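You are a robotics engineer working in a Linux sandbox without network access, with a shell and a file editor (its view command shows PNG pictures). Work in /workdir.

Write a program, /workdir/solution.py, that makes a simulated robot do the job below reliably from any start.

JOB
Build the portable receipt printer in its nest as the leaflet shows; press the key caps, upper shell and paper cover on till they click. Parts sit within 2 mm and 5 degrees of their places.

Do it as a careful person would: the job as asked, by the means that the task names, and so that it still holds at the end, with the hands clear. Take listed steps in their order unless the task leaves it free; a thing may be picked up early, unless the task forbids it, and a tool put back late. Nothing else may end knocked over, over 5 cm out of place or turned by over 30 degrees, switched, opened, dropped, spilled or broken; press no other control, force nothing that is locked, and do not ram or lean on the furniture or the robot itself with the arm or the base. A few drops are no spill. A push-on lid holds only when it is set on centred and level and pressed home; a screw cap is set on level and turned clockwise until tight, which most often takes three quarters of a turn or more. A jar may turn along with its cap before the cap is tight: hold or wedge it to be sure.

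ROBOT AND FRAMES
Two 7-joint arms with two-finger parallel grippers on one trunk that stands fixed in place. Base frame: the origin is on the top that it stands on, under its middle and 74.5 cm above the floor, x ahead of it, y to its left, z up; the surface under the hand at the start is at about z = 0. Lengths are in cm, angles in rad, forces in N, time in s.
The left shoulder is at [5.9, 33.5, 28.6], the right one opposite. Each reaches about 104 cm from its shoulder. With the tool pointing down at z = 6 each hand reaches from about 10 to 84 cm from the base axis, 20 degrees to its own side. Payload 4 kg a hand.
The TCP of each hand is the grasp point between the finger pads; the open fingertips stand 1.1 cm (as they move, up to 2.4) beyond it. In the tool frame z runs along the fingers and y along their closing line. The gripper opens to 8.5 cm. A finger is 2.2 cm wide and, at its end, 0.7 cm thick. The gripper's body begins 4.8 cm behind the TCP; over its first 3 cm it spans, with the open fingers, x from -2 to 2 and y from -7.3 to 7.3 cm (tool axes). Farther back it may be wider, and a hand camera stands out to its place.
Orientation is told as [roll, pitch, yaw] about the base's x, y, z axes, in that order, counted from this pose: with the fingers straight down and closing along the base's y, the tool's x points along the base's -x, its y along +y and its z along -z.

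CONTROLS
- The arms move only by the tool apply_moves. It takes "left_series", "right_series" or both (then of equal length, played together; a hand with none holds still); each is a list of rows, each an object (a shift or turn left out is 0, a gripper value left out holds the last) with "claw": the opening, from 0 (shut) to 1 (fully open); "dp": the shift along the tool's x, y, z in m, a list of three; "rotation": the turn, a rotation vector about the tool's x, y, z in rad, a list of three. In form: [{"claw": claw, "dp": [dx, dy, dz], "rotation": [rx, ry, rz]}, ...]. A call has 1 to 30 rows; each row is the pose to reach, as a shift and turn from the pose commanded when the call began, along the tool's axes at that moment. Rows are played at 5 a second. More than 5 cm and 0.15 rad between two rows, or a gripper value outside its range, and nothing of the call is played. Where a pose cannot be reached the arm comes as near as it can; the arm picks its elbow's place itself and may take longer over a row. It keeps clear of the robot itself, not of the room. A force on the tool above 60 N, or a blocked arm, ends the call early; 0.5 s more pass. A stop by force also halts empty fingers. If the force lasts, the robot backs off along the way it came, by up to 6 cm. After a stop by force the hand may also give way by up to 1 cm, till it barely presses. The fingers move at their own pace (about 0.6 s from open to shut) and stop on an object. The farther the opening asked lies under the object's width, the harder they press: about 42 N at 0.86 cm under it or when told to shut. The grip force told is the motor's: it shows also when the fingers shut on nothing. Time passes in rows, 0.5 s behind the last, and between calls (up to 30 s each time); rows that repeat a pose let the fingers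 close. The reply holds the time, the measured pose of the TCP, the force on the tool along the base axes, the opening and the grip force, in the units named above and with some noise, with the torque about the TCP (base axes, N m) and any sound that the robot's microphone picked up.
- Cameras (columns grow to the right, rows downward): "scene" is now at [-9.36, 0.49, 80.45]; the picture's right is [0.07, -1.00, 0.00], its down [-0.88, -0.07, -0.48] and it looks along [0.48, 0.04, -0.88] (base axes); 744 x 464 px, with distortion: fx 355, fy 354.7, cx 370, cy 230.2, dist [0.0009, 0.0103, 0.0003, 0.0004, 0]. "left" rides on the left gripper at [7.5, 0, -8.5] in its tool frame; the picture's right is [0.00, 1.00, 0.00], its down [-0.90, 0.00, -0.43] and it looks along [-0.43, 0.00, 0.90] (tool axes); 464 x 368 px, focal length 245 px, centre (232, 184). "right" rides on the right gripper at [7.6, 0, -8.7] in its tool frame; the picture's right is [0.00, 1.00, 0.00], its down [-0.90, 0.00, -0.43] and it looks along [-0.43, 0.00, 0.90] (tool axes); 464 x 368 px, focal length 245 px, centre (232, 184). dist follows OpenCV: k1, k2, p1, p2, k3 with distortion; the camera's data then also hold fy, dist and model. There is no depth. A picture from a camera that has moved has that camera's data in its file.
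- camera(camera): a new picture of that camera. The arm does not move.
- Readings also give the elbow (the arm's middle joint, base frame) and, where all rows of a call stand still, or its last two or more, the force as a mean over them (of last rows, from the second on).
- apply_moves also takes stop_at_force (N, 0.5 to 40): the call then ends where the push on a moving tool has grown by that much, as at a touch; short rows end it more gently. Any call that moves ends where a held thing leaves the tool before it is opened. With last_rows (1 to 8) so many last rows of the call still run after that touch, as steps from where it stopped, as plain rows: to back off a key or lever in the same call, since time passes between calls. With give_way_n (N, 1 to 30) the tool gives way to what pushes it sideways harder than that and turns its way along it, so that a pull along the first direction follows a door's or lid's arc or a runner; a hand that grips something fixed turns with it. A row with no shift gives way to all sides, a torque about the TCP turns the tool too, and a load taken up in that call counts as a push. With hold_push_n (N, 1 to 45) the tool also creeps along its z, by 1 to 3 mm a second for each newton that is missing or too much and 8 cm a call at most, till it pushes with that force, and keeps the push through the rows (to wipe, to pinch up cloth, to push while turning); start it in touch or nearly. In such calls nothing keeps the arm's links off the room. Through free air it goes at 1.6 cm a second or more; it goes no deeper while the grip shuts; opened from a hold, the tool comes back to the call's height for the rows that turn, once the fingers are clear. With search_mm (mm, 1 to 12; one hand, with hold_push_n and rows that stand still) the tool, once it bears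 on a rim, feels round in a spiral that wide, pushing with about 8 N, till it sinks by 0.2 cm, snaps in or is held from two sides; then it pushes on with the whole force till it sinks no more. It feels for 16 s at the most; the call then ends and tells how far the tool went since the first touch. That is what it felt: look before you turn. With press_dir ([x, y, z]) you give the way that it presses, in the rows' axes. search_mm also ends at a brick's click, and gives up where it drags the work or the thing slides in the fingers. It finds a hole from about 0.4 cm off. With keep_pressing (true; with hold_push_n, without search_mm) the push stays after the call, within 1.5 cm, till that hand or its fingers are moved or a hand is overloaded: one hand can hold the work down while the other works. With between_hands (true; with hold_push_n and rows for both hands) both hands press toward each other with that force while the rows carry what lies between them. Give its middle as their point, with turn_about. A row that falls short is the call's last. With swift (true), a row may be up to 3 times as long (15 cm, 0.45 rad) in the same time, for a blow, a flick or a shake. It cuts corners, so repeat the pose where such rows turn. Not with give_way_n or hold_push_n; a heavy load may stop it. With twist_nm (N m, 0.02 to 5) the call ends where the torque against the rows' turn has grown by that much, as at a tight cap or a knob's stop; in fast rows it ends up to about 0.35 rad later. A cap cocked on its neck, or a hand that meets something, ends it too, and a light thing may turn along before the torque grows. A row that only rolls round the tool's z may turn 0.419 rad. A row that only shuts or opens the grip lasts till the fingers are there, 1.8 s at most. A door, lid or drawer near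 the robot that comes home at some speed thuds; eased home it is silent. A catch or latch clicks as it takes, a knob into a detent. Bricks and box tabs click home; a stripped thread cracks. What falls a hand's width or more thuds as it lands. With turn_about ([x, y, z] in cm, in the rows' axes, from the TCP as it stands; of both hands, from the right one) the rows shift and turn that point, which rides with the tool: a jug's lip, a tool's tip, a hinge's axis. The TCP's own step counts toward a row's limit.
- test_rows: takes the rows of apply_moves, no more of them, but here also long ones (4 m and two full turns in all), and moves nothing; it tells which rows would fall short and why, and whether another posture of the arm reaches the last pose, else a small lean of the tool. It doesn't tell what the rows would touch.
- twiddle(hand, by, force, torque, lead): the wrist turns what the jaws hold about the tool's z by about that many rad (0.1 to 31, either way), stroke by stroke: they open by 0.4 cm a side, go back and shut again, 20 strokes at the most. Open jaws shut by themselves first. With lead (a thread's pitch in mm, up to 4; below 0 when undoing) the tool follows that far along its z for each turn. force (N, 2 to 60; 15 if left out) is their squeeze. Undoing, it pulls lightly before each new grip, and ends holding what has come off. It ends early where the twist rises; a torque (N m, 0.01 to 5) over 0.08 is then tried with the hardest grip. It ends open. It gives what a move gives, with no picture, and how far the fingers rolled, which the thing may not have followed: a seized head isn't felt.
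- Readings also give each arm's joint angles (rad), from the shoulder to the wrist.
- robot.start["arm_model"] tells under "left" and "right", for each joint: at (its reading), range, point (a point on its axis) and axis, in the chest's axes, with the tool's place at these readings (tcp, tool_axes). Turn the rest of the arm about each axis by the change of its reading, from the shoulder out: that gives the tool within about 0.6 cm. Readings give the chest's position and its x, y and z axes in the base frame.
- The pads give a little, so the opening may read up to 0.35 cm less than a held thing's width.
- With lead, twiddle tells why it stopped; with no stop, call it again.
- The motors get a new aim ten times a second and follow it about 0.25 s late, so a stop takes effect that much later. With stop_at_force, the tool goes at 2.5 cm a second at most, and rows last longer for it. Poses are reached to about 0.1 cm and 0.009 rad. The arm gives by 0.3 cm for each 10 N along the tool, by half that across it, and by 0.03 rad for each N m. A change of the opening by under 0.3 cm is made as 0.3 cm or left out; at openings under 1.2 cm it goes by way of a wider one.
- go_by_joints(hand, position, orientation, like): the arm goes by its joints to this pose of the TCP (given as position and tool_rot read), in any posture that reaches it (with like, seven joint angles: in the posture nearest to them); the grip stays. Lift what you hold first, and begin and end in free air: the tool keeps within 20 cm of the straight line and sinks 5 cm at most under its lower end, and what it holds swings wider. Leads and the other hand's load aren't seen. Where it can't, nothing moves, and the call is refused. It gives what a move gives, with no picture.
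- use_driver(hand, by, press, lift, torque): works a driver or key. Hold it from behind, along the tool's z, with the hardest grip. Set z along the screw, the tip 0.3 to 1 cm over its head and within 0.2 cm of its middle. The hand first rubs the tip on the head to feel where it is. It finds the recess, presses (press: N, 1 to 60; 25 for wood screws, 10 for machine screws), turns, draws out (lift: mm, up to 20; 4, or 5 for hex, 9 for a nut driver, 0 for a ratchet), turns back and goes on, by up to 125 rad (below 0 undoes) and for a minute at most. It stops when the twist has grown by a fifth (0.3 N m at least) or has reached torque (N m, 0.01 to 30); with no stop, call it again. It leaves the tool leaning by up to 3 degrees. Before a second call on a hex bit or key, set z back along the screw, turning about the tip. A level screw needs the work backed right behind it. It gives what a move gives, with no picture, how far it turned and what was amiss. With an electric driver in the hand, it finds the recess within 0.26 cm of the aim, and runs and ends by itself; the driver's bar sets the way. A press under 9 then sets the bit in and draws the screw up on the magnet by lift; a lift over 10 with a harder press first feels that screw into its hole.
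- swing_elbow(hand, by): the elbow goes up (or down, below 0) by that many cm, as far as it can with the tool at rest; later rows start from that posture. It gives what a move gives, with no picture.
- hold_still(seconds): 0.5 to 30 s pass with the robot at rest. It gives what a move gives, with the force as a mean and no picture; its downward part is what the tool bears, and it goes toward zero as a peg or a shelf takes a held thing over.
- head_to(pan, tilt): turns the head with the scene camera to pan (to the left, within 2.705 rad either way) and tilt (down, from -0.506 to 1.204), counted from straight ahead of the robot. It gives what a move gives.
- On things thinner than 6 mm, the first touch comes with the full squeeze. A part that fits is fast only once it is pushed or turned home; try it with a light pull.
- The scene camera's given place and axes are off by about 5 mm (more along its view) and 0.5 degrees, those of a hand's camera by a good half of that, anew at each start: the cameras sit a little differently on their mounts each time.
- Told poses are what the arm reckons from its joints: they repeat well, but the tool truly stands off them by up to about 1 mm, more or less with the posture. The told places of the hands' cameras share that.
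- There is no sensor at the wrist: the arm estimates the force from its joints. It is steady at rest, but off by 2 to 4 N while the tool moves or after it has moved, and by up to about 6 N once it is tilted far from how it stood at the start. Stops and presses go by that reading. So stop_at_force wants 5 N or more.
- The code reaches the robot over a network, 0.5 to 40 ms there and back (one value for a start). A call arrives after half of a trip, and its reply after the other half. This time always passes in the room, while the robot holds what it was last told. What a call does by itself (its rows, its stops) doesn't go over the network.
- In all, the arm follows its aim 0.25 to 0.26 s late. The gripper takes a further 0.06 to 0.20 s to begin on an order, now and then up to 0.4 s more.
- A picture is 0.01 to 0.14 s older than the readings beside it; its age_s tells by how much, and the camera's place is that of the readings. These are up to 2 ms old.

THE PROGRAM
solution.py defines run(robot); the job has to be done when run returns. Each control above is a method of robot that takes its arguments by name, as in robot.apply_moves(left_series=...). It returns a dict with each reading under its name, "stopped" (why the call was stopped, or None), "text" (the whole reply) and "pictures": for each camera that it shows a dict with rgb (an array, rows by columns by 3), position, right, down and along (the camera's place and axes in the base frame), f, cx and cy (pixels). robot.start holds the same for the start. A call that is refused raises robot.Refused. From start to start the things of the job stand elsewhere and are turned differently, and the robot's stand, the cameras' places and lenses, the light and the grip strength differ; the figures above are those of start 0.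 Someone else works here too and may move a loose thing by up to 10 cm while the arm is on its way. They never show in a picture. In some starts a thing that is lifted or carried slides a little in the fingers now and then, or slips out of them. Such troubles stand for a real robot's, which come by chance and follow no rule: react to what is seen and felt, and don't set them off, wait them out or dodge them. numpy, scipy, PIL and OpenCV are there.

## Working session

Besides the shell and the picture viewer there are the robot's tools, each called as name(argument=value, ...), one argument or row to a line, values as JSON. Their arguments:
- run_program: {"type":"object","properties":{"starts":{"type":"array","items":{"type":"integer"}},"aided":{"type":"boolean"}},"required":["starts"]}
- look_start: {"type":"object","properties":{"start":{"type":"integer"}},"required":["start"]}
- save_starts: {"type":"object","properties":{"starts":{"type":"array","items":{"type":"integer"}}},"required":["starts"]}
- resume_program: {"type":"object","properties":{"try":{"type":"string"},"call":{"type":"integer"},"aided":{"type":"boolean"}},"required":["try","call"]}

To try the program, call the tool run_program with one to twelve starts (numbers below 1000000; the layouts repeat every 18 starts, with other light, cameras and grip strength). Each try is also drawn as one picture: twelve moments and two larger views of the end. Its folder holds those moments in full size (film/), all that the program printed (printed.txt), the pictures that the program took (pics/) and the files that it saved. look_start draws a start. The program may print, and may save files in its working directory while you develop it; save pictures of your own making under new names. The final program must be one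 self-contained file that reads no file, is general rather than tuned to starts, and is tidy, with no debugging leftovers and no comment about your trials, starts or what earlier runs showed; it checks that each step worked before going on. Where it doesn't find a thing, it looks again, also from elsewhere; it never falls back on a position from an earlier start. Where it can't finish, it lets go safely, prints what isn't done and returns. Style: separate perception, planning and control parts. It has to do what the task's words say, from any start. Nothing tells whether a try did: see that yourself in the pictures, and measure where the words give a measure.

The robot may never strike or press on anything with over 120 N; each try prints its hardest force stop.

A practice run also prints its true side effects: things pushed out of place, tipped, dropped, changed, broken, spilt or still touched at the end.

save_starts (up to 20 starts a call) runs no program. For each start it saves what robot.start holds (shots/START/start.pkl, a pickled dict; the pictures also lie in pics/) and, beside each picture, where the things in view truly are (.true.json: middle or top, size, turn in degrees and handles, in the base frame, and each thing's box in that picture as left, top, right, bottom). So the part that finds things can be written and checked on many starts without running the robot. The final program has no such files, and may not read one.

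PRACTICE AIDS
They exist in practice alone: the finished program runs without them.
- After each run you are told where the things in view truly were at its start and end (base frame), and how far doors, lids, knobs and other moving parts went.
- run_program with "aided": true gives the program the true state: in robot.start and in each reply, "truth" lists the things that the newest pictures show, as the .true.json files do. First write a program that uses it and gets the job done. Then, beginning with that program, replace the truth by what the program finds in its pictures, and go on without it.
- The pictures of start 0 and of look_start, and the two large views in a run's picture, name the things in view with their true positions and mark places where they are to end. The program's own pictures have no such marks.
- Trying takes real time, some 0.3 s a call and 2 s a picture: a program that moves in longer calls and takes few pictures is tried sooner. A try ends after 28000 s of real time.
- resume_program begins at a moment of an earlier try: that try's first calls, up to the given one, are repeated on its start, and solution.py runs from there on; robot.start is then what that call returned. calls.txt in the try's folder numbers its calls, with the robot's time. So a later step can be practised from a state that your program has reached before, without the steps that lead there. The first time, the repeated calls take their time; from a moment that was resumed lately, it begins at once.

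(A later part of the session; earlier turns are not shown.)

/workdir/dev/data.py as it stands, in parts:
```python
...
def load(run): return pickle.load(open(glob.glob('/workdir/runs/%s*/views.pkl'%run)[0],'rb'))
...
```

run_program(
  starts=[312,313,314,315,316,317,318,319,320,321,322,323],
  aided=true,
)

```text
start 312: the program ran to its end; ended at 557 s after 314 calls; force stops 0; side effects: none; picture: runs/035_start312/film.png
truly, at the start (base frame, cm): grey lower shell middle [22.6, 16.5, 1.4], turned -171.0 degrees; blue battery pack middle [35.0, 23.4, 1.0], turned 58.0 degrees; charging jack middle [15.5, 27.9, 0.6], turned 143.0 degrees; yellow-labelled printer module middle [43.8, 33.3, 1.6], turned -131.0 degrees; green control board middle [40.4, 11.5, 1.9], turned -77.0 degrees; display module middle [28.4, -14.0, 0.6], turned -1.0 degrees; white paper roll middle [24.3, -21.5, 1.5], turned 32.0 degrees; green key cap middle [33.6, -32.3, 0.6], turned 31.0 degrees; red key cap middle [38.3, -27.4, 0.6], turned 29.0 degrees; orange upper shell middle [39.9, -12.4, 1.3], turned -103.0 degrees; smoked paper cover middle [48.7, -31.7, 0.6], turned -73.0 degrees; roll cradle middle [31.8, -26.0, 0.6], turned -90.0 degrees; leaflet middle [62.0, 0.7, 13.3], turned -87.0 degrees; black parts bin middle [65.8, -49.0, 3.8], turned -90.0 degrees
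truly, at the end (base frame, cm): grey lower shell middle [31.8, 1.1, 2.2], turned -90.0 degrees; yellow-labelled printer module middle [36.1, 1.0, 2.7], turned 90.0 degrees; green control board middle [29.7, 1.1, 3.6], turned -90.0 degrees; display module middle [30.8, 1.1, 3.9], turned 90.0 degrees; white paper roll middle [36.8, 1.1, 2.9], turned 90.0 degrees; green key cap middle [28.2, 3.3, 4.2], turned 78.0 degrees; red key cap middle [28.2, -1.1, 4.2], turned -38.0 degrees; orange upper shell middle [31.8, 1.1, 3.9], turned -90.0 degrees; smoked paper cover middle [36.4, 1.1, 5.2], turned -90.0 degrees; roll cradle middle [31.8, -26.0, 0.6], turned -90.0 degrees; board rest middle [40.4, 11.5, 0.7], turned -77.0 degrees; black parts bin middle [65.8, -49.0, 3.8], turned -90.0 degrees; yellow parts bin middle [65.8, 53.0, 3.8], turned -90.0 degrees; leaflet middle [62.0, 0.7, 13.3], turned -87.0 degrees

start 313: the program ran to its end; ended at 1644 s after 716 calls; force stops 0; side effects: none; picture: runs/035_start313/film.png
truly, at the start (base frame, cm): grey lower shell middle [34.5, 19.7, 1.4], turned -119.0 degrees; blue battery pack middle [52.2, 19.8, 1.0], turned 43.0 degrees; charging jack middle [35.8, -1.0, 0.6], turned -108.0 degrees; yellow-labelled printer module middle [45.9, 30.7, 1.6], turned 142.0 degrees; green control board middle [42.0, 7.1, 1.9], turned -133.0 degrees; display module middle [10.5, 2.7, 0.6], turned -133.0 degrees; white paper roll middle [4.8, 8.5, 1.5], turned 133.0 degrees; green key cap middle [14.4, -12.8, 0.6], turned 156.0 degrees; red key cap middle [30.1, -0.9, 0.6], turned -135.0 degrees; orange upper shell middle [-12.7, -7.4, 1.3], turned 64.0 degrees; smoked paper cover middle [15.8, -5.0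, 0.6], turned -45.0 degrees; leaflet middle [42.0, -16.4, 13.3], turned -136.0 degrees; yellow parts bin middle [84.0, 19.2, 3.8], turned -135.0 degrees
truly, at the end (base frame, cm): grey lower shell middle [23.2, 6.5, 2.2], turned -135.0 degrees; blue battery pack middle [32.3, 18.7, 1.0], turned 45.0 degrees; charging jack middle [21.4, 8.2, 1.7], turned 1.0 degrees; yellow-labelled printer module middle [45.9, 30.7, 1.6], turned 142.0 degrees; green control board middle [42.0, 7.1, 1.9], turned -133.0 degrees; display module middle [10.5, 2.7, 0.6], turned -133.0 degrees; white paper roll middle [4.8, 8.5, 1.5], turned 133.0 degrees; green key cap middle [14.4, -12.8, 0.6], turned 156.0 degrees; red key cap middle [30.1, -0.9, 0.6], turned -135.0 degrees; orange upper shell middle [-12.7, -7.4, 1.3], turned 64.0 degrees; smoked paper cover middle [15.8, -5.0, 0.6], turned -45.0 degrees; roll cradle middle [4.1, -12.6, 0.6], turned -135.0 degrees
Stopped: the battery does not go into its place. Not mounted: battery, printer module, board, red cap, green cap, display, upper shell, roll, cover.

start 314: the program ran to its end; ended at 592 s after 315 calls; force stops 0; side effects: none; picture: runs/035_start314/film.png
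truly, at the start (base frame, cm): grey lower shell middle [22.4, 21.9, 1.4], turned 75.0 degrees; blue battery pack middle [36.0, 29.0, 1.0], turned 83.0 degrees; charging jack middle [30.7, 34.6, 0.6], turned 158.0 degrees; yellow-labelled printer module middle [6.8, 21.5, 1.6], turned -78.0 degrees; green control board middle [35.7, 9.5, 1.9], turned -106.0 degrees; display module middle [48.6, -23.6, 0.6], turned 12.0 degrees; white paper roll middle [30.4, -33.1, 1.5], turned 44.0 degrees; green key cap middle [2.9, -21.8, 0.6], turned -63.0 degrees; red key cap middle [29.1, -6.0, 0.6], turned -177.0 degrees; orange upper shell middle [21.6, -15.2, 1.3], turned 82.0 degrees; smoked paper cover middle [0.9, -14.2, 0.6], turned -112.0 degrees; leaflet middle [51.7, 1.2, 13.3], turned -88.0 degrees; roll cradle middle [21.8, -26.0, 0.6], turned -90.0 degrees
truly, at the end (base frame, cm): grey lower shell middle [21.8, 1.0, 2.2], turned -90.0 degrees; yellow-labelled printer module middle [26.2, 1.0, 2.7], turned 89.0 degrees; green control board middle [19.8, 1.0, 3.6], turned -90.0 degrees; display module middle [20.9, 1.1, 3.9], turned 90.0 degrees; white paper roll middle [26.9, 0.9, 2.9], turned 89.0 degrees; green key cap middle [18.3, 3.2, 4.2], turned -40.0 degrees; red key cap middle [18.3, -1.2, 4.2], turned 161.0 degrees; orange upper shell middle [21.8, 1.0, 3.9], turned -90.0 degrees; smoked paper cover middle [26.5, 1.0, 5.2], turned -90.0 degrees; yellow parts bin middle [55.8, 53.0, 3.8], turned -90.0 degrees; board rest middle [35.7, 9.5, 0.7], turned -106.0 degrees

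start 315: the program ran to its end; ended at 524 s after 304 calls; force stops 0; side effects: none; picture: runs/035_start315/film.png
truly, at the start (base frame, cm): grey lower shell middle [28.1, 24.6, 1.4], turned -84.0 degrees; blue battery pack middle [21.8, 44.0, 1.0], turned 172.0 degrees; charging jack middle [16.3, 19.4, 0.6], turned -54.0 degrees; yellow-labelled printer module middle [26.2, 36.1, 1.6], turned 172.0 degrees; green control board middle [45.2, 29.8, 1.9], turned -105.0 degrees; display module middle [26.3, -19.0, 0.6], turned -125.0 degrees; white paper roll middle [15.2, 5.4, 1.5], turned 121.0 degrees; green key cap middle [23.6, -9.0, 0.6], turned 145.0 degrees; red key cap middle [24.9, 2.2, 0.6], turned 64.0 degrees; orange upper shell middle [38.8, -4.1, 1.3], turned 112.0 degrees; smoked paper cover middle [45.9, -20.4, 0.6], turned -128.0 degrees; board rest middle [45.2, 29.8, 0.7], turned -105.0 degrees; roll cradle middle [31.8, -16.0, 0.6], turned -90.0 degrees; leaflet middle [61.2, 12.1, 13.3], turned -89.0 degrees; yellow parts bin middle [65.8, 63.0, 3.8], turned -90.0 degrees
truly, at the end (base frame, cm): grey lower shell middle [31.8, 11.0, 2.2], turned -90.0 degrees; yellow-labelled printer module middle [36.0, 11.0, 2.7], turned 90.0 degrees; green control board middle [29.7, 10.9, 3.6], turned -90.0 degrees; display module middle [30.8, 10.9, 3.9], turned -90.0 degrees; white paper roll middle [36.7, 10.9, 3.0], turned 90.0 degrees; green key cap middle [28.2, 13.1, 4.2], turned 168.0 degrees; red key cap middle [28.2, 8.7, 4.2], turned 64.0 degrees; orange upper shell middle [31.8, 11.0, 3.9], turned -90.0 degrees; smoked paper cover middle [36.4, 11.0, 5.2], turned -90.0 degrees; board rest middle [45.2,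 29.8, 0.7], turned -105.0 degrees; black parts bin middle [65.8, -39.0, 3.8], turned -90.0 degrees; yellow parts bin middle [65.8, 63.0, 3.8], turned -90.0 degrees

start 316: the program ran to its end; ended at 464 s after 267 calls; force stops 0; side effects: none; picture: runs/035_start316/film.png
truly, at the start (base frame, cm): grey lower shell middle [12.8, 2.7, 1.4], turned 174.0 degrees; blue battery pack middle [3.5, 21.3, 1.0], turned -139.0 degrees; charging jack middle [32.5, 18.3, 0.6], turned 32.0 degrees; yellow-labelled printer module middle [37.6, 36.0, 1.6], turned 179.0 degrees; green control board middle [45.3, 15.8, 1.9], turned -122.0 degrees; display module middle [29.3, -32.1, 0.6], turned 142.0 degrees; white paper roll middle [33.0, -12.8, 1.5], turned -156.0 degrees; green key cap middle [44.3, -18.4, 0.6], turned 137.0 degrees; red key cap middle [44.5, -36.9, 0.6], turned 116.0 degrees; orange upper shell middle [17.9, -17.1, 1.3], turned -8.0 degrees; smoked paper cover middle [44.9, 5.4, 0.6], turned -23.0 degrees; leaflet middle [63.2, -1.3, 13.3], turned -91.0 degrees; board rest middle [45.3, 15.8, 0.7], turned -122.0 degrees; roll cradle middle [31.8, -26.0, 0.6], turned -90.0 degrees
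truly, at the end (base frame, cm): grey lower shell middle [31.8, 1.0, 2.2], turned -90.0 degrees; yellow-labelled printer module middle [36.1, 1.0, 2.7], turned 90.0 degrees; green control board middle [29.8, 1.0, 3.6], turned -90.0 degrees; display module middle [30.9, 1.0, 3.9], turned 90.0 degrees; white paper roll middle [36.8, 0.9, 2.9], turned -90.0 degrees; green key cap middle [28.3, 3.2, 4.2], turned -177.0 degrees; red key cap middle [28.3, -1.2, 4.2], turned -176.0 degrees; orange upper shell middle [31.8, 1.0, 3.9], turned -90.0 degrees; smoked paper cover middle [36.5, 1.0, 5.2], turned -90.0 degrees; board rest middle [45.3, 15.8, 0.7], turned -122.0 degrees; yellow parts bin middle [65.8, 53.0, 3.8], turned -90.0 degrees

start 317: the program ran to its end; ended at 462 s after 261 calls; force stops 0; side effects: none; picture: runs/035_start317/film.png
truly, at the start (base frame, cm): grey lower shell middle [24.1, 32.0, 1.4], turned -88.0 degrees; blue battery pack middle [12.0, 18.0, 1.0], turned 13.0 degrees; charging jack middle [47.2, 5.6, 0.6], turned 121.0 degrees; yellow-labelled printer module middle [38.1, 32.5, 1.6], turned -123.0 degrees; green control board middle [46.4, 19.2, 1.9], turned -119.0 degrees; display module middle [52.0, -13.7, 0.6], turned -53.0 degrees; white paper roll middle [28.6, 26.0, 1.5], turned 1.0 degrees; green key cap middle [25.4, -24.0, 0.6], turned 91.0 degrees; red key cap middle [14.9, -0.6, 0.6], turned -10.0 degrees; orange upper shell middle [30.7, -3.2, 1.3], turned -92.0 degrees; smoked paper cover middle [43.3, -27.3, 0.6], turned -41.0 degrees; leaflet middle [63.4, 11.1, 13.3], turned -90.0 degrees; roll cradle middle [31.8, -16.0, 0.6], turned -90.0 degrees
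truly, at the end (base frame, cm): grey lower shell middle [31.8, 11.0, 2.2], turned -90.0 degrees; yellow-labelled printer module middle [35.9, 11.1, 2.7], turned 90.0 degrees; green control board middle [29.6, 11.1, 3.6], turned -91.0 degrees; display module middle [30.7, 11.0, 3.9], turned -91.0 degrees; white paper roll middle [36.6, 11.1, 2.9], turned 90.0 degrees; green key cap middle [28.2, 13.3, 4.2], turned 157.0 degrees; red key cap middle [28.1, 8.9, 4.2], turned 101.0 degrees; orange upper shell middle [31.8, 11.0, 3.9], turned -90.0 degrees; smoked paper cover middle [36.4, 11.0, 5.2], turned 91.0 degrees; roll cradle middle [31.8, -16.0, 0.6], turned -90.0 degrees; black parts bin middle [65.8, -39.0, 3.8], turned -90.0 degrees

start 318: the program ran to its end; ended at 525 s after 319 calls; force stops 0; side effects: none; picture: runs/035_start318/film.png
truly, at the start (base frame, cm): grey lower shell middle [29.0, 33.4, 1.4], turned 0.0 degrees; blue battery pack middle [13.4, 8.6, 1.0], turned 111.0 degrees; charging jack middle [53.5, 33.0, 0.6], turned 65.0 degrees; yellow-labelled printer module middle [41.7, 25.6, 1.6], turned -18.0 degrees; green control board middle [41.6, 10.2, 1.9], turned -58.0 degrees; display module middle [32.4, 8.7, 0.6], turned 3.0 degrees; white paper roll middle [48.7, 6.2, 1.5], turned 128.0 degrees; green key cap middle [14.9, 1.8, 0.6], turned 132.0 degrees; red key cap middle [43.1, -10.2, 0.6], turned -2.0 degrees; orange upper shell middle [30.1, -14.6, 1.3], turned -90.0 degrees; smoked paper cover middle [43.8, -28.1, 0.6], turned -1.0 degrees; roll cradle middle [31.8, -26.0, 0.6], turned -90.0 degrees; leaflet middle [62.9, -0.6, 13.3], turned -88.0 degrees; yellow parts bin middle [65.8, 53.0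, 3.8], turned -90.0 degrees
truly, at the end (base frame, cm): grey lower shell middle [31.8, 1.0, 2.2], turned -90.0 degrees; yellow-labelled printer module middle [36.1, 1.0, 2.7], turned 89.0 degrees; green control board middle [29.7, 0.9, 3.6], turned -90.0 degrees; display module middle [30.8, 0.9, 3.9], turned -90.0 degrees; white paper roll middle [36.7, 1.0, 2.9], turned 89.0 degrees; green key cap middle [28.2, 3.1, 4.2], turned 65.0 degrees; red key cap middle [28.2, -1.3, 4.2], turned -26.0 degrees; orange upper shell middle [31.8, 1.0, 3.9], turned -90.0 degrees; smoked paper cover middle [36.5, 1.0, 5.2], turned 90.0 degrees; black parts bin middle [65.8, -49.0, 3.8], turned -90.0 degrees; roll cradle middle [31.8, -26.0, 0.6], turned -90.0 degrees; board rest middle [41.6, 10.2, 0.7], turned -58.0 degrees; yellow parts bin middle [65.8, 53.0, 3.8], turned -90.0 degrees; leaflet middle [62.9, -0.6, 13.3], turned -88.0 degrees

start 319: the program ran to its end; ended at 505 s after 273 calls; force stops 0; side effects: none; picture: runs/035_start319/film.png
truly, at the start (base frame, cm): grey lower shell middle [28.6, 20.1, 1.4], turned -115.0 degrees; blue battery pack middle [9.9, 17.9, 1.0], turned 65.0 degrees; charging jack middle [46.9, 4.1, 0.6], turned 100.0 degrees; yellow-labelled printer module middle [53.6, 35.2, 1.6], turned 168.0 degrees; green control board middle [46.2, 21.7, 1.9], turned -93.0 degrees; display module middle [47.8, -27.1, 0.6], turned 173.0 degrees; white paper roll middle [38.4, -35.1, 1.5], turned 171.0 degrees; green key cap middle [41.1, 8.0, 0.6], turned 108.0 degrees; red key cap middle [14.4, -6.8, 0.6], turned -140.0 degrees; orange upper shell middle [31.2, -10.6, 1.3], turned 88.0 degrees; smoked paper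 cover middle [12.5, 1.1, 0.6], turned 4.0 degrees; board rest middle [46.2, 21.7, 0.7], turned -93.0 degrees; leaflet middle [61.3, 1.9, 13.3], turned -92.0 degrees; roll cradle middle [31.8, -26.0, 0.6], turned -90.0 degrees
truly, at the end (base frame, cm): grey lower shell middle [31.8, 1.0, 2.2], turned -90.0 degrees; charging jack middle [25.8, 1.0, 1.6], turned -180.0 degrees; yellow-labelled printer module middle [36.0, 1.0, 2.7], turned 90.0 degrees; green control board middle [29.8, 1.1, 3.6], turned -90.0 degrees; display module middle [30.9, 1.1, 3.9], turned -90.0 degrees; white paper roll middle [36.7, 1.0, 2.9], turned -90.0 degrees; green key cap middle [28.3, 3.3, 4.2], turned 150.0 degrees; red key cap middle [28.3, -1.1, 4.2], turned 151.0 degrees; orange upper shell middle [31.8, 1.0, 3.9], turned -90.0 degrees; smoked paper cover middle [36.5, 1.0, 5.2], turned -90.0 degrees; roll cradle middle [31.8, -26.0, 0.6], turned -90.0 degrees; yellow parts bin middle [65.8, 53.0, 3.8], turned -90.0 degrees; board rest middle [46.2, 21.7, 0.7], turned -93.0 degrees; black parts bin middle [65.8, -49.0, 3.8], turned -90.0 degrees; leaflet middle [61.3, 1.9, 13.3], turned -92.0 degrees

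start 320: the program ran to its end; ended at 516 s after 319 calls; force stops 0; side effects: none; picture: runs/035_start320/film.png
truly, at the start (base frame, cm): grey lower shell middle [23.7, 15.5, 1.4], turned -96.0 degrees; blue battery pack middle [33.1, 40.0, 1.0], turned 87.0 degrees; charging jack middle [25.9, 24.0, 0.6], turned 132.0 degrees; yellow-labelled printer module middle [46.3, 28.0, 1.6], turned 171.0 degrees; green control board middle [44.3, 10.3, 1.9], turned -83.0 degrees; display module middle [39.7, -21.6, 0.6], turned -116.0 degrees; white paper roll middle [34.8, 0.6, 2.3], turned 16.0 degrees; green key cap middle [24.8, -15.3, 0.6], turned 152.0 degrees; red key cap middle [46.7, 0.5, 0.6], turned -43.0 degrees; orange upper shell middle [39.7, -9.7, 1.3], turned -88.0 degrees; smoked paper cover middle [18.7, -29.9, 0.6], turned -118.0 degrees; leaflet middle [61.8, -2.5, 13.3], turned -93.0 degrees; roll cradle middle [31.8, -26.0, 0.6], turned -90.0 degrees; yellow parts bin middle [65.8, 53.0, 3.8], turned -90.0 degrees
truly, at the end (base frame, cm): grey lower shell middle [31.8, 1.0, 2.2], turned -90.0 degrees; yellow-labelled printer module middle [36.1, 1.0, 2.7], turned 90.0 degrees; green control board middle [29.7, 0.9, 3.6], turned -90.0 degrees; display module middle [30.8, 0.9, 3.9], turned -90.0 degrees; white paper roll middle [36.8, 0.9, 2.9], turned 90.0 degrees; green key cap middle [28.2, 3.1, 4.2], turned -122.0 degrees; red key cap middle [28.2, -1.3, 4.2], turned 2.0 degrees; orange upper shell middle [31.8, 1.0, 3.9], turned -90.0 degrees; smoked paper cover middle [36.4, 1.0, 5.2], turned -90.0 degrees; board rest middle [44.3, 10.3, 0.7], turned -83.0 degrees; yellow parts bin middle [65.8, 53.0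, 3.8], turned -90.0 degrees; leaflet middle [61.8, -2.5, 13.3], turned -93.0 degrees

start 321: the program ran to its end; ended at 489 s after 273 calls; force stops 0; side effects: none; picture: runs/035_start321/film.png
truly, at the start (base frame, cm): grey lower shell middle [21.2, 14.3, 1.4], turned -85.0 degrees; blue battery pack middle [34.9, 16.2, 1.0], turned 137.0 degrees; charging jack middle [21.5, 24.6, 0.6], turned -168.0 degrees; yellow-labelled printer module middle [36.8, 25.9, 1.6], turned -148.0 degrees; green control board middle [47.5, 15.3, 1.9], turned -82.0 degrees; display module middle [47.7, 7.2, 0.6], turned 179.0 degrees; white paper roll middle [17.5, 2.2, 1.5], turned -26.0 degrees; green key cap middle [21.8, -28.6, 0.6], turned 96.0 degrees; red key cap middle [15.0, -16.8, 0.6], turned -3.0 degrees; orange upper shell middle [41.7, -10.4, 1.3], turned 96.0 degrees; smoked paper cover middle [46.8, -22.7, 0.6], turned 177.0 degrees; leaflet middle [63.5, 7.7, 13.3], turned -90.0 degrees; roll cradle middle [31.8, -26.0, 0.6], turned -90.0 degrees
truly, at the end (base frame, cm): grey lower shell middle [31.8, 1.0, 2.2], turned -90.0 degrees; yellow-labelled printer module middle [36.0, 1.0, 2.7], turned 90.0 degrees; green control board middle [29.8, 0.9, 3.6], turned -90.0 degrees; display module middle [30.9, 0.9, 3.9], turned 91.0 degrees; white paper roll middle [36.7, 1.0, 2.9], turned -90.0 degrees; green key cap middle [28.3, 3.1, 4.2], turned 121.0 degrees; red key cap middle [28.3, -1.3, 4.2], turned 107.0 degrees; orange upper shell middle [31.8, 1.0, 3.9], turned -90.0 degrees; smoked paper cover middle [36.5, 1.0, 5.2], turned -90.0 degrees; board rest middle [47.5, 15.3, 0.7], turned -82.0 degrees; leaflet middle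 [63.5, 7.7, 13.3], turned -90.0 degrees; yellow parts bin middle [65.8, 53.0, 3.8], turned -90.0 degrees

start 322: the program ran to its end; ended at 523 s after 300 calls; force stops 0; side effects: none; picture: runs/035_start322/film.png
truly, at the start (base frame, cm): grey lower shell middle [17.9, 4.6, 1.4], turned 5.0 degrees; blue battery pack middle [38.7, 3.3, 1.0], turned -113.0 degrees; charging jack middle [25.6, 13.5, 0.6], turned -122.0 degrees; yellow-labelled printer module middle [13.0, 22.3, 1.6], turned 115.0 degrees; green control board middle [38.8, 15.4, 1.9], turned -78.0 degrees; display module middle [15.8, -13.8, 0.6], turned -96.0 degrees; white paper roll middle [18.5, -10.6, 1.5], turned -88.0 degrees; green key cap middle [41.7, -34.8, 0.6], turned 127.0 degrees; red key cap middle [28.0, -17.0, 0.6], turned 92.0 degrees; orange upper shell middle [40.7, -23.3, 1.3], turned -177.0 degrees; smoked paper cover middle [25.7, -25.4, 0.6], turned 45.0 degrees; roll cradle middle [31.8, -36.0, 0.6], turned -90.0 degrees; leaflet middle [62.1, -10.2, 13.3], turned -91.0 degrees; yellow parts bin middle [65.8, 43.0, 3.8], turned -90.0 degrees
truly, at the end (base frame, cm): grey lower shell middle [31.8, -9.0, 2.2], turned -90.0 degrees; yellow-labelled printer module middle [36.0, -9.1, 2.7], turned 90.0 degrees; green control board middle [29.7, -9.0, 3.6], turned -90.0 degrees; display module middle [30.8, -9.0, 3.9], turned -90.0 degrees; white paper roll middle [36.7, -9.0, 2.9], turned -90.0 degrees; green key cap middle [28.2, -6.8, 4.2], turned 172.0 degrees; red key cap middle [28.2, -11.2, 4.2], turned 92.0 degrees; orange upper shell middle [31.8, -9.0, 3.9], turned -90.0 degrees; smoked paper cover middle [36.4, -9.0, 5.2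], turned 90.0 degrees; board rest middle [38.8, 15.4, 0.7], turned -78.0 degrees; yellow parts bin middle [65.8, 43.0, 3.8], turned -90.0 degrees

start 323: the program ran to its end; ended at 762 s after 412 calls; force stops 0; side effects: none; picture: runs/035_start323/film.png
truly, at the start (base frame, cm): grey lower shell middle [27.2, 24.6, 1.4], turned -87.0 degrees; blue battery pack middle [24.3, 40.6, 1.0], turned -83.0 degrees; charging jack middle [46.1, 10.9, 0.6], turned 137.0 degrees; yellow-labelled printer module middle [12.8, 2.7, 1.6], turned 180.0 degrees; green control board middle [43.9, 25.2, 1.9], turned -95.0 degrees; display module middle [41.0, -34.4, 0.6], turned 5.0 degrees; white paper roll middle [27.2, -30.4, 1.5], turned 102.0 degrees; green key cap middle [25.8, -21.4, 0.6], turned 60.0 degrees; red key cap middle [43.8, 4.8, 0.6], turned 116.0 degrees; orange upper shell middle [23.4, -6.8, 1.3], turned 93.0 degrees; smoked paper cover middle [43.9, -21.0, 0.6], turned 25.0 degrees; roll cradle middle [31.8, -21.0, 0.6], turned -90.0 degrees; leaflet middle [62.7, 6.0, 13.3], turned -90.0 degrees; black parts bin middle [65.8, -44.0, 3.8], turned -90.0 degrees
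truly, at the end (base frame, cm): grey lower shell middle [31.7, 6.1, 2.2], turned -90.0 degrees; yellow-labelled printer module middle [36.1, 6.0, 2.7], turned 90.0 degrees; green control board middle [29.7, 6.1, 3.6], turned -90.0 degrees; display module middle [30.8, 6.1, 3.9], turned 90.0 degrees; white paper roll middle [36.8, 6.0, 2.9], turned 90.0 degrees; green key cap middle [28.2, 8.3, 4.2], turned 81.0 degrees; red key cap middle [28.2, 3.9, 4.2], turned 26.0 degrees; orange upper shell middle [31.7, 6.1, 3.9], turned -90.0 degrees; smoked paper cover middle [36.4, 6.1, 5.2], turned 90.0 degrees; board rest middle [43.9, 25.2, 0.7], turned -95.0 degrees; yellow parts bin middle [65.8, 58.0, 3.8], turned -90.0 degrees; leaflet middle [62.7, 6.0, 13.3], turned -90.0 degrees
```

```bash
cd /workdir; grep -H "TROUBLE\|^END" runs/035_*/log.txt | cut -c1-160 | sed 's/runs.035_start//'; awk '/==== jack/{f=1} /==== battery/{c++} f{print} c&&++n>60{exit}' runs/035_start313/log.txt | cut -c1-220 | head -190
```

```text
312/log.txt:   TROUBLE in insert the upper shell slipped out of the fingers
312/log.txt:END seated 11 clock 557.5 pics 69 cpu 182
313/log.txt:   TROUBLE in insert the battery does not go into its place
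313/log.txt:   TROUBLE in take the battery slipped out of the fingers
313/log.txt:   TROUBLE in insert the battery does not go into its place
313/log.txt:   TROUBLE in insert the battery does not go into its place
313/log.txt:   TROUBLE in insert the battery does not go into its place
313/log.txt:   TROUBLE in insert the battery does not go into its place
313/log.txt:   TROUBLE in insert the battery does not go into its place
313/log.txt:   TROUBLE in insert the battery does not go into its place
313/log.txt:   TROUBLE in insert the battery does not go into its place
313/log.txt:   TROUBLE in insert the battery does not go into its place
313/log.txt:   TROUBLE in insert the battery does not go into its place
313/log.txt:   TROUBLE in insert the battery does not go into its place
313/log.txt:   TROUBLE in insert the battery does not go into its place
313/log.txt:   TROUBLE in insert the battery does not go into its place
313/log.txt:   TROUBLE in insert the battery does not go into its place
313/log.txt:   TROUBLE in insert the battery does not go into its place
313/log.txt:   TROUBLE in insert the battery does not go into its place
313/log.txt:   TROUBLE in insert the battery does not go into its place
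313/log.txt:   TROUBLE in insert the battery does not go into its place
313/log.txt:   TROUBLE in insert the battery does not go into its place
313/log.txt:END seated 2 clock 1644.4 pics 105 cpu 244
314/log.txt:END seated 11 clock 592.4 pics 67 cpu 179
315/log.txt:END seated 11 clock 523.7 pics 70 cpu 169
316/log.txt:END seated 11 clock 464.1 pics 63 cpu 144
317/log.txt:END seated 11 clock 462.2 pics 60 cpu 145
318/log.txt:   TROUBLE in take the red cap has moved
318/log.txt:   TROUBLE in insert the red cap slipped out of the fingers
318/log.txt:   TROUBLE in insert the roll slipped out of the fingers
318/log.txt:END seated 11 clock 524.7 pics 80 cpu 185
319/log.txt:END seated 11 clock 505.1 pics 66 cpu 173
320/log.txt:   TROUBLE in take the jack has moved
320/log.txt:   TROUBLE in take the green cap slipped out of the fingers
320/log.txt:END seated 11 clock 516.3 pics 72 cpu 160
321/log.txt:END seated 11 clock 489.3 pics 64 cpu 146
322/log.txt:END seated 11 clock 523.0 pics 66 cpu 155
323/log.txt:   TROUBLE in insert the lower shell slipped out of the fingers
323/log.txt:   TROUBLE in insert the lower shell slipped out of the fingers
323/log.txt:   TROUBLE in set_down the printer module slipped out of the fingers
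323/log.txt:   TROUBLE in insert the roll slipped out of the fingers
323/log.txt:   TROUBLE in insert the cover slipped out of the fingers
323/log.txt:END seated 11 clock 762.1 pics 92 cpu 250
==== jack at call 135
next_part jack
approach jack 
  [137] 273.9 r n25  [19.4, 10.48, 10.01] yaw -0.79 F [0.5, -1.3, -1.7] o 8.47 j 0.9 0.7 -0.5 0.7  
  [138] picture right #39
      fit nest q0.82 n257 [ 0.04 -0.06  0.01] [ 0.1 -0.1  0.2]  | guess 
      fit lower shell q0.78 n172 [-0.01 -0.02  0.  ] [0.  0.  0.1] vs truth [ 0.01 -0.05 -0.26] -0.0 | guess [ 0.01 -0.07 -0.26] -0.1
  [140] 281.6 r n30  [35.2, 0.16, 8.93] yaw 1.50 F [0.3, -0.1, -0.1] o 8.47 j 1.2 0.6 0.6 -2.0  
  [141] 282.7 r n3  [36.02, -0.63, 8.94] yaw 1.23 F [-0.8, -0.3, -1.4] o 8.47 j 1.3 0.7 0.7 -2.2  
  [142] picture right #40
      best jack q0.46 n15 [35.77 -1.39  0.  ] vs truth [-0.03 -0.39 -0.02] 177.0
      best jack q0.47 n14 [35.9  -1.02  0.  ] vs truth [ 0.1  -0.02 -0.02] 1.1
      fit jack q0.56 n14 [-0.   -0.02  0.  ] [0.  0.  2.2] vs truth [ 0.1  -0.02 -0.02] 1.1 | guess [ 0.12 -0.03 -0.03] -1.2
      fit board q0.82 n120 [-0.01 -0.03  0.01] [-0.   0.1 -0.2] vs truth [ 0.01 -0.01  0.04] 0.0 | guess [ 0.04 -0.04  0.03] 0.2
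      fit red cap q0.68 n18 [-0.1  0.1 -0. ] [-0. -0. -0.] vs truth [ 0.02 -0.01 -0.01] 0.0 | guess [ 0.12 -0.11 -0.01] 0.0
take jack right cost 3.5 grip [-0.45  0.    0.55  1.57  1.3 ] open 3.1 tilt 0.00 final True
  [143] 287.9 r n4  [35.96, -0.64, 5.4] yaw 1.28 F [-0.8, -0.4, 0.8] o 3.11 j 1.2 0.7 0.6 -2.1  
  [144] picture right #41
      fit jack q0.61 n14 [-0.02 -0.01  0.  ] [-0.   0.  -1.1] vs truth [ 0.1   0.   -0.02] -0.0 | guess [ 0.1  -0.02 -0.02] 1.1
  [145] 289.5 r n5 stop_=8 [36.01, -0.64, 2.86] yaw 1.28 F [0.4, -1.5, 0.5] o 3.11 j 1.2 0.8 0.6 -2.1  
  [146] 290.8 r n2  [36.01, -0.61, 2.87] yaw 1.28 F [-0.1, -2.0, 0.7] o 1.33 j 1.2 0.8 0.6 -2.1  
  [147] 292.6 r n6  [36.04, -0.59, 9.49] yaw 1.28 F [0.4, -1.0, -1.9] o 1.33 j 1.3 0.7 0.7 -2.2  
insert jack right cost 3.5 grip [-0.45  0.    0.55  1.57  1.3 ] open 3.1 tilt 0.00 final True
park left  
  [149] 295.0 l n7  [8.27, 64.96, 13.04] yaw 0.49 F [0.5, 1.0, 1.6] o 8.51 j -1.0 0.3 0.6 -1.8  
  [151] 301.6 r n30  [17.45, 17.76, 9.54] yaw -1.05 F [1.2, -0.2, -0.6] o 1.33 j 1.1 0.7 -0.3 0.5  
  [152] 302.8 r n3  [15.03, 14.77, 9.47] yaw -0.79 F [0.6, 0.9, -1.0] o 1.33 j 1.1 0.7 -0.4 0.7  
  [153] 304.9 r n8  [19.25, 10.51, 4.84] yaw -0.79 F [0.4, -0.6, 0.8] o 1.33 j 1.0 0.7 -0.4 0.7  
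  [154] 307.1 r n9 stop_=6 [19.23, 10.56, 3.93] yaw -0.79 F [-0.5, -1.2, 0.8] o 1.33 j 1.0 0.7 -0.4 0.7 stopped in row 9 (right hand): FORCE 
      lowered True [ 0.05  0.02 -0.02] [-0.2 -0.   0.2]
  [155] 309.9 r n6  [19.25, 10.53, 8.96] yaw -0.79 F [1.5, -0.4, -0.2] o 8.51 j 1.0 0.7 -0.4 0.8  
  [156] picture right #42
      fit nest q0.84 n246 [0.03 0.01 0.  ] [ 0.  0. -0.]  | guess 
      fit jack q0.61 n14 [0.11 0.02 0.  ] [ 0.   0.  -1.2] vs truth [ 0.06 -0.05  0.02] -1.2 | guess [ 0.15 -0.12  0.02] -0.1
      confirmed jack True [0.11 0.02 0.  ] [ 0.   0.  -1.2]
==== battery at call 156
next_part battery
approach battery 
  [158] 313.7 r n13  [21.71, 8.08, 10.49] yaw -2.36 F [0.3, -0.4, -1.8] o 8.51 j 1.2 0.6 -0.0 -0.4  
  [159] picture right #43
      fit nest q0.77 n256 [-0.04 -0.01  0.02] [ 0.  -0.  -0.1]  | guess 
      fit lower shell q0.83 n175 [-0.01 -0.01  0.01] [ 0.  -0.   0.2] vs truth [ 0.02  0.07 -0.25] 0.1 | guess [ 0.02  0.06 -0.26] -0.2
  [161] 317.5 r n9  [52.37, 19.99, 8.88] yaw -2.40 F [0.6, -1.5, -0.2] o 8.51 j 0.8 1.2 -0.0 -0.1  
  [162] picture right #44
      best battery q0.67 n30 [52.26 19.81  0.01] vs truth [ 0.06  0.01 -0.04] -0.1
      best battery q0.73 n30 [52.27 19.81  0.02] vs truth [ 0.07  0.01 -0.04] 0.1
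      fit battery q0.74 n30 [-0.1  -0.    0.01] [-0.   0.   0.5] vs truth [ 0.07  0.01 -0.04] 0.1 | guess [ 0.14  0.08 -0.05] -0.4
take battery right cost 3.6 grip [0.   0.   1.15 1.57 3.7 ] open 5.5 tilt 0.00 final True
  [163] 320.5 r n4  [52.22, 19.87, 5.81] yaw -2.39 F [0.5, -0.2, -1.2] o 5.51 j 0.8 1.2 -0.0 -0.1  
  [164] picture right #45
      fit battery q0.53 n30 [-0.01  0.03  0.01] [ 0.   0.  -0.4] vs truth [ 0.04  0.02 -0.03] -0.3 | guess [ 0.07  0.01 -0.04] 0.1
  [165] 322.1 r n5 stop_=8 [52.23, 19.87, 3.28] yaw -2.39 F [0.8, -1.3, 0.2] o 5.51 j 0.8 1.2 -0.0 -0.1  
  [166] 323.5 r n2  [52.27, 19.85, 3.3] yaw -2.39 F [1.2, -1.1, 0.6] o 3.74 j 0.8 1.2 -0.0 -0.1  
  [167] 325.4 r n6  [52.29, 19.91, 9.9] yaw -2.39 F [0.6, -0.2, -1.7] o 3.74 j 0.8 1.2 -0.0 -0.1  
insert battery right cost 3.6 grip [0.   0.   1.15 1.57 3.7 ] open 5.5 tilt 0.00 final True
  [169] 327.7 r n7  [28.75, 15.18, 9.94] yaw -2.35 F [1.6, -0.6, -1.6] o 3.66 j 1.1 0.7 -0.0 -0.3  
  [170] 330.2 r n10  [21.74, 8.09, 5.49] yaw -2.35 F [-0.1, -0.9, -1.2] o 3.66 j 1.2 0.7 -0.0 -0.4  
  [171] 332.3 r n10 stop_=6 [21.7, 8.11, 4.74] yaw -2.35 F [-0.3, -0.5, 1.0] o 3.66 j 1.2 0.7 -0.0 -0.4 stopped in row 8 (right hand): FORCE 
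  [172] 349.5 r n2 hold_=8 press=[0.0019999986666669333, 1.0842021724855044e-19, 0.9999980000006666] searc=3 [21.66, 8.11, 4.73] yaw -2.37 F [0.1, -2.7, 5.9] o 3.66 j 1.2 0.7 -0.0 -0.5  the right tool went since the firs
      lowered False [-0.04 -0.02 -0.41] [-0.2 -0.   0.8]
  [173] 351.0 r n5  [21.67, 8.11, 9.56] yaw -2.36 F [0.4, -0.2, -2.2] o 3.66 j 1.2 0.6 -0.0 -0.4  
park left  
  [175] 352.5 l n4  [-1.29, 64.17, 13.03] yaw 0.79 F [0.7, 1.7, 0.1] o 8.51 j -1.3 0.3 0.7 -1.7  
  [177] 353.9 r n4  [13.16, 16.58, 9.82] yaw -2.35 F [0.9, -0.6, -2.7] o 3.66 j 1.4 0.7 -0.0 -0.6  
  [178] 356.5 r n10  [21.7, 8.13, 5.57] yaw -2.35 F [0.2, -0.6, -0.8] o 3.66 j 1.2 0.7 -0.0 -0.4  
  [179] 358.6 r n10 stop_=6 [21.73, 8.17, 4.74] yaw -2.35 F [0.8, -0.9, 1.0] o 3.66 j 1.2 0.7 -0.0 -0.4 stopped in row 8 (right hand): FORCE 
  [180] 375.8 r n2 hold_=8 press=[0.003999989333341866, -0.0, 0.9999920000106667] searc=6 [21.87, 7.99, 4.74] yaw -2.36 F [-10.7, 9.3, 5.4] o 3.66 j 1.2 0.7 -0.0 -0.4  the right tool went since the first touch: [0.13, -0
      lowered False [ 0.02  0.22 -0.42] [0.9 0.  0.2]
  [181] 377.1 r n4  [22.46, 7.36, 9.54] yaw -2.37 F [-0.4, -1.5, -3.3] o 3.66 j 1.2 0.6 -0.0 -0.4  
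   TROUBLE in insert the battery does not go into its place
free_hands 
  [182] 378.3 r n3  [22.44, 7.38, 12.59] yaw -2.37 F [0.6, -0.9, -2.9] o 3.66 j 1.1 0.5 -0.0 -0.4  
set_down right
  [184] 380.9 r n5  [35.27, 12.63, 9.86] yaw -2.35 F [-1.4, -1.6, -2.1] o 3.66 j 1.0 0.8 -0.0 -0.2  
  [185] 382.9 r n7  [35.2, 12.58, 4.47] yaw -2.35 F [1.0, -0.3, 0.7] o 3.66 j 1.0 0.8 -0.0 -0.2  
  [186] 384.6 r n8 stop_=6 [35.23, 12.62, 3.68] yaw -2.35 F [0.7, -1.0, 1.5] o 3.66 j 1.0 0.8 -0.0 -0.2 stopped in row 6 (right hand): FORCE 
  [187] 387.1 r n6  [35.28, 12.59, 8.99] yaw -2.35 F [0.5, -0.9, -0.2] o 8.51 j 1.0 0.8 -0.1 -0.2  
next_part battery
approach battery 
  [189] 389.2 r n5  [21.7, 8.05, 10.49] yaw -2.35 F [0.6, -1.1, -0.5] o 8.51 j 1.2 0.6 -0.1 -0.5  
  [190] picture right #46
      fit nest q0.76 n257 [ 0.03  0.06 -0.01] [ 0.1  0.1 -0. ]  | guess 
      fit lower shell q0.84 n174 [ 0.  0. -0.] [ 0.   0.  -0.1] vs truth [ 0.05 -0.   -0.26] -0.0 | guess [ 0.05  0.   -0.26] 0.0
  [192] 392.0 r n5  [35.3, 12.51, 9.01] yaw -2.35 F [0.0, -1.3, 0.1] o 8.51 j 1.0 0.8 -0.1 -0.2  
  [193] picture right #47
      best battery q0.76 n30 [35.17 12.61  0.01] vs truth [ 0.07  0.01 -0.04] 0.8
      best battery q0.76 n30 [35.17 12.61  0.01] vs truth [ 0.07  0.01 -0.04] 0.8
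      fit battery q0.76 n30 [-0.   -0.09  0.01] [-0.  -0.   0.8] vs truth [ 0.07  0.01 -0.04] 0.8 | guess [ 0.13 -0.06 -0.06] 0.0
      fit board q0.89 n121 [-0.   -0.04  0.02] [ 0.1 -0.  -0.3] vs truth [ 0.01 -0.01  0.06] -0.0 | guess [ 0.04 -0.04  0.03] 0.2
      fit red cap q0.85 n22 [-0.12  0.03 -0.  ] [-0. -0. -0.] vs truth [ 0.   -0.08 -0.01] 0.0 | guess [ 0.12 -0.11 -0.01] 0.0
take battery right cost 2.8 grip [0.   0.   1.15 1.57 3.7 ] open 5.5 tilt 0.00 final True
  [194] 395.1 r n4  [35.17, 12.57, 5.94] yaw -2.35 F [-0.4, 0.0, 0.7] o 5.51 j 1.0 0.8 -0.1 -0.2  
  [195] picture right #48
      fit battery q0.62 n30 [-0.   -0.01  0.02] [-0.  -0.  -0.4] vs truth [ 0.07  0.02 -0.02] 0.4 | guess [ 0.07  0.01 -0.04] 0.8
  [196] 396.9 r n6 stop_=8 [35.2, 12.6, 3.39] yaw -2.35 F [0.2, -0.2, 0.1] o 5.51 j 1.0 0.9 -0.1 -0.2  
  [197] 398.3 r n2  [35.2, 12.62, 3.48] yaw -2.35 F [1.1, -0.9, 0.2] o 3.74 j 1.0 0.9 -0.1 -0.2  
```

```bash
cd /workdir && python3 - <<'EOF'
import pickle, numpy as np
from PIL import Image
V=pickle.load(open('runs/035_start313/views.pkl','rb'))
for k in list(range(40,52))+[len(V)-1]:
    v=V[k]; t=[x for x in (v['truth'] or []) if 'jack' in x['name']]
    print(k, v['call'], v['step'], [(np.round(x['centre'],2).tolist(), x['yaw'], x.get('tilt')) for x in t])
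ims=[V[k]['pic']['rgb'] for k in (42,43,46,49)]
Image.fromarray(np.vstack([np.hstack(ims[:2]),np.hstack(ims[2:])])).save('/tmp/a.png')
EOF
```

```text
40 142 jack [([35.8, -1.0, 0.6], -108.0, 0)]
41 144 jack [([35.8, -1.0, 0.6], -108.0, 0)]
42 156 jack [([18.8, 10.9, 1.6], 135.0, 0)]
43 159 battery [([18.8, 10.9, 1.6], 135.0, 0)]
44 162 battery [([18.8, 10.9, 1.6], 135.0, 0)]
45 164 battery [([18.8, 10.9, 1.6], 135.0, 0)]
46 190 battery [([21.3, 7.4, 1.7], 1.0, 90)]
47 193 battery [([21.3, 7.4, 1.7], 1.0, 90)]
48 195 battery [([21.3, 7.4, 1.7], 1.0, 90)]
49 201 battery [([21.3, 7.4, 1.7], 1.0, 90)]
50 204 battery [([21.3, 7.4, 1.7], 1.0, 90)]
51 207 battery [([21.3, 7.4, 1.7], 1.0, 90)]
103 693 battery [([22.1, 8.1, 1.7], 0.0, 90)]
```

View /tmp/a.png

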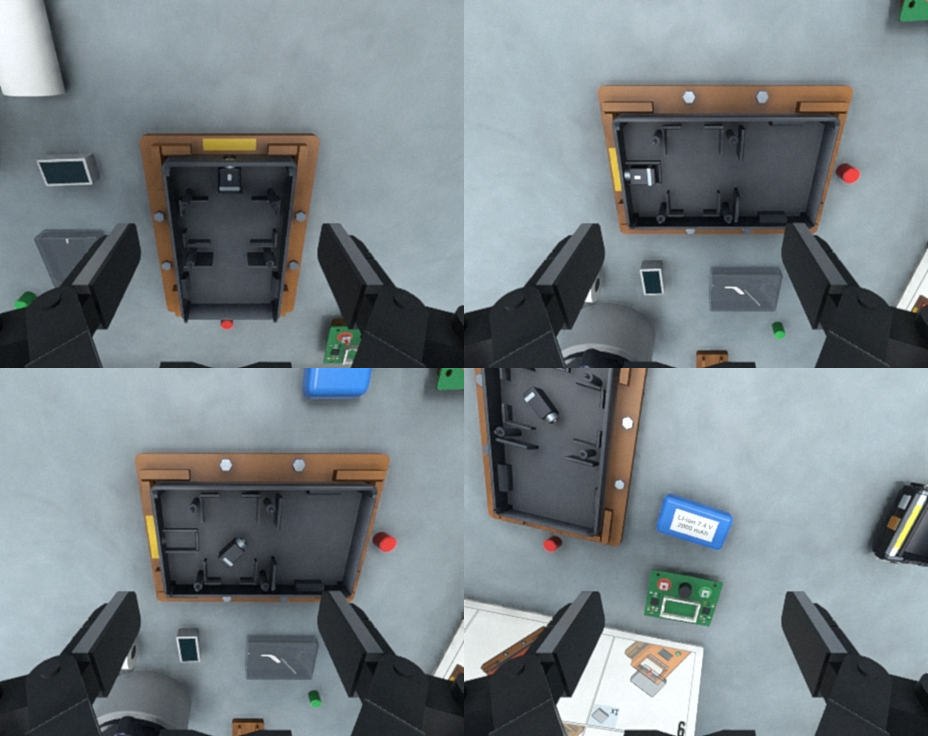

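```bash
cd /workdir && grep "^  \[\(172\|180\)\]" runs/035_start313/log.txt | sed 's/press=[^]]*]//' | cut -c1-600; awk '/\[197\]/{f=1} f{print; if(++n>60) exit}' runs/035_start313/log.txt | sed 's/press=[^]]*]//' | grep -v "fit \|best " | cut -c1-330 | head -48
```

```text
  [172] 349.5 r n2 hold_=8  searc=3 [21.66, 8.11, 4.73] yaw -2.37 F [0.1, -2.7, 5.9] o 3.66 j 1.2 0.7 -0.0 -0.5  the right tool went since the first touch: [-0.06, -0.03, 0.0]
  [180] 375.8 r n2 hold_=8  searc=6 [21.87, 7.99, 4.74] yaw -2.36 F [-10.7, 9.3, 5.4] o 3.66 j 1.2 0.7 -0.0 -0.4  the right tool went since the first touch: [0.13, -0.19, 0.02]
  [197] 398.3 r n2  [35.2, 12.62, 3.48] yaw -2.35 F [1.1, -0.9, 0.2] o 3.74 j 1.0 0.9 -0.1 -0.2  
  [198] 399.8 r n5  [35.17, 12.56, 10.01] yaw -2.35 F [0.9, -1.3, -2.4] o 2.85 j 1.0 0.8 -0.1 -0.2 stopped in row 5 (right hand): the held thing left the tool 
   TROUBLE in take the battery slipped out of the fingers
free_hands 
find battery
view_of [35.15 12.55  0.  ]
  [200] 404.4 r n15  [35.16, 12.57, 15.01] yaw -0.53 F [0.6, -0.7, -1.6] o 8.51 j 0.7 0.8 -0.6 1.3  
  [201] picture right #49
next_part battery
approach battery 
  [203] 409.1 r n15  [21.7, 8.03, 10.46] yaw -2.36 F [0.8, -0.2, -1.7] o 8.51 j 1.1 0.6 -0.1 -0.5  
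  [204] picture right #50
  [206] 411.6 r n5  [35.27, 12.49, 8.98] yaw -2.42 F [0.3, -1.7, -1.0] o 8.51 j 1.0 0.8 -0.1 -0.3  
  [207] picture right #51
take battery right cost 2.8 grip [0.   0.   1.15 1.57 3.7 ] open 5.5 tilt 0.00 final True
  [208] 415.2 r n4  [35.27, 12.58, 5.94] yaw -2.42 F [1.3, -1.2, 0.8] o 5.51 j 1.0 0.8 -0.1 -0.3  
  [209] picture right #52
  [210] 417.1 r n6 stop_=8 [35.24, 12.61, 3.4] yaw -2.42 F [-0.4, -0.7, 1.2] o 5.51 j 1.0 0.9 -0.1 -0.3  
  [211] 418.4 r n2  [35.26, 12.61, 3.42] yaw -2.42 F [0.6, -0.5, 1.7] o 3.66 j 1.0 0.9 -0.1 -0.3  
  [212] 420.1 r n6  [35.27, 12.52, 9.97] yaw -2.42 F [-0.3, -1.0, -1.0] o 3.66 j 1.0 0.8 -0.1 -0.3  
insert battery right cost 2.8 grip [0.   0.   1.15 1.57 3.7 ] open 5.5 tilt 0.00 final True
  [214] 421.5 r n3  [28.75, 15.12, 10.1] yaw -2.35 F [1.6, -2.2, -2.4] o 3.66 j 1.1 0.7 -0.1 -0.4  
  [215] 424.0 r n10  [21.74, 8.06, 5.76] yaw -2.35 F [0.4, -0.8, 0.2] o 3.66 j 1.1 0.7 -0.1 -0.5  
  [216] 425.3 r n10 stop_=6 [21.74, 8.07, 5.76] yaw -2.35 F [0.1, -1.0, 0.5] o 3.66 j 1.1 0.7 -0.1 -0.5 stopped in row 4 (right hand): FORCE 
  [217] 442.4 r n2 hold_=8  searc=3 [21.57, 7.89, 5.74] yaw -2.37 F [0.9, -1.5, 5.5] o 3.66 j 1.2 0.7 -0.1 -0.5  the right tool went since the first touch: [-0.18, -0.23, 0.0]
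      lowered False [-0.24  0.01 -1.29] [-0.1  0.   0.8]
  [218] 444.0 r n5  [21.43, 7.83, 9.62] yaw -2.35 F [0.2, 0.0, -2.4] o 3.66 j 1.1 0.6 -0.1 -0.5  
  [220] 445.6 r n4  [28.88, 15.15, 10.0] yaw -2.36 F [-1.1, -1.3, -2.1] o 3.66 j 1.1 0.7 -0.1 -0.4  
  [221] 448.1 r n10  [21.74, 8.11, 5.77] yaw -2.36 F [0.7, -1.1, 0.6] o 3.66 j 1.1 0.7 -0.1 -0.5  
  [222] 449.4 r n10 stop_=6 [21.75, 8.14, 5.75] yaw -2.36 F [0.5, -0.5, 0.9] o 3.66 j 1.1 0.7 -0.1 -0.5 stopped in row 3 (right hand): FORCE 
  [223] 466.5 r n2 hold_=8  searc=6 [21.57, 8.53, 5.7] yaw -2.36 F [4.2, -12.5, 6.3] o 3.66 j 1.2 0.7 -0.1 -0.5  the right tool went since the first touch: [-0.2, 0.37, -0.03]
      lowered False [ 0.22 -0.45 -1.25] [-0.9 -0.6  0.1]
  [224] 467.9 r n4  [21.27, 9.04, 9.81] yaw -2.36 F [0.9, -0.4, -2.7] o 3.66 j 1.2 0.6 -0.1 -0.5  
   TROUBLE in insert the battery does not go into its place
free_hands 
set_down right
  [226] 470.3 r n5  [32.36, 18.53, 9.99] yaw -2.35 F [-0.7, -1.9, -1.7] o 3.66 j 1.0 0.8 -0.1 -0.4  
  [227] 472.1 r n6  [32.3, 18.5, 4.57] yaw -2.35 F [0.1, -1.6, 0.3] o 3.66 j 1.1 0.9 -0.1 -0.4  
  [228] 474.2 r n8 stop_=6 [32.25, 18.49, 3.4] yaw -2.35 F [-0.1, -0.6, 0.3] o 3.66 j 1.1 0.9 -0.1 -0.4 stopped in row 8 (right hand): FORCE 
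  [229] 476.8 r n6  [32.34, 18.45, 9.0] yaw -2.36 F [-0.4, -0.9, -0.9] o 8.51 j 1.0 0.8 -0.1 -0.4  
next_part battery
approach battery 
  [231] 478.6 r n5  [21.66, 8.06, 10.52] yaw -2.36 F [1.0, -0.2, -0.5] o 8.51 j 1.1 0.6 -0.1 -0.5  
  [232] picture right #53
  [234] 481.1 r n5  [32.34, 18.53, 8.97] yaw -2.36 F [0.9, -1.8, -0.5] o 8.51 j 1.0 0.8 -0.1 -0.4  
  [235] picture right #54
```

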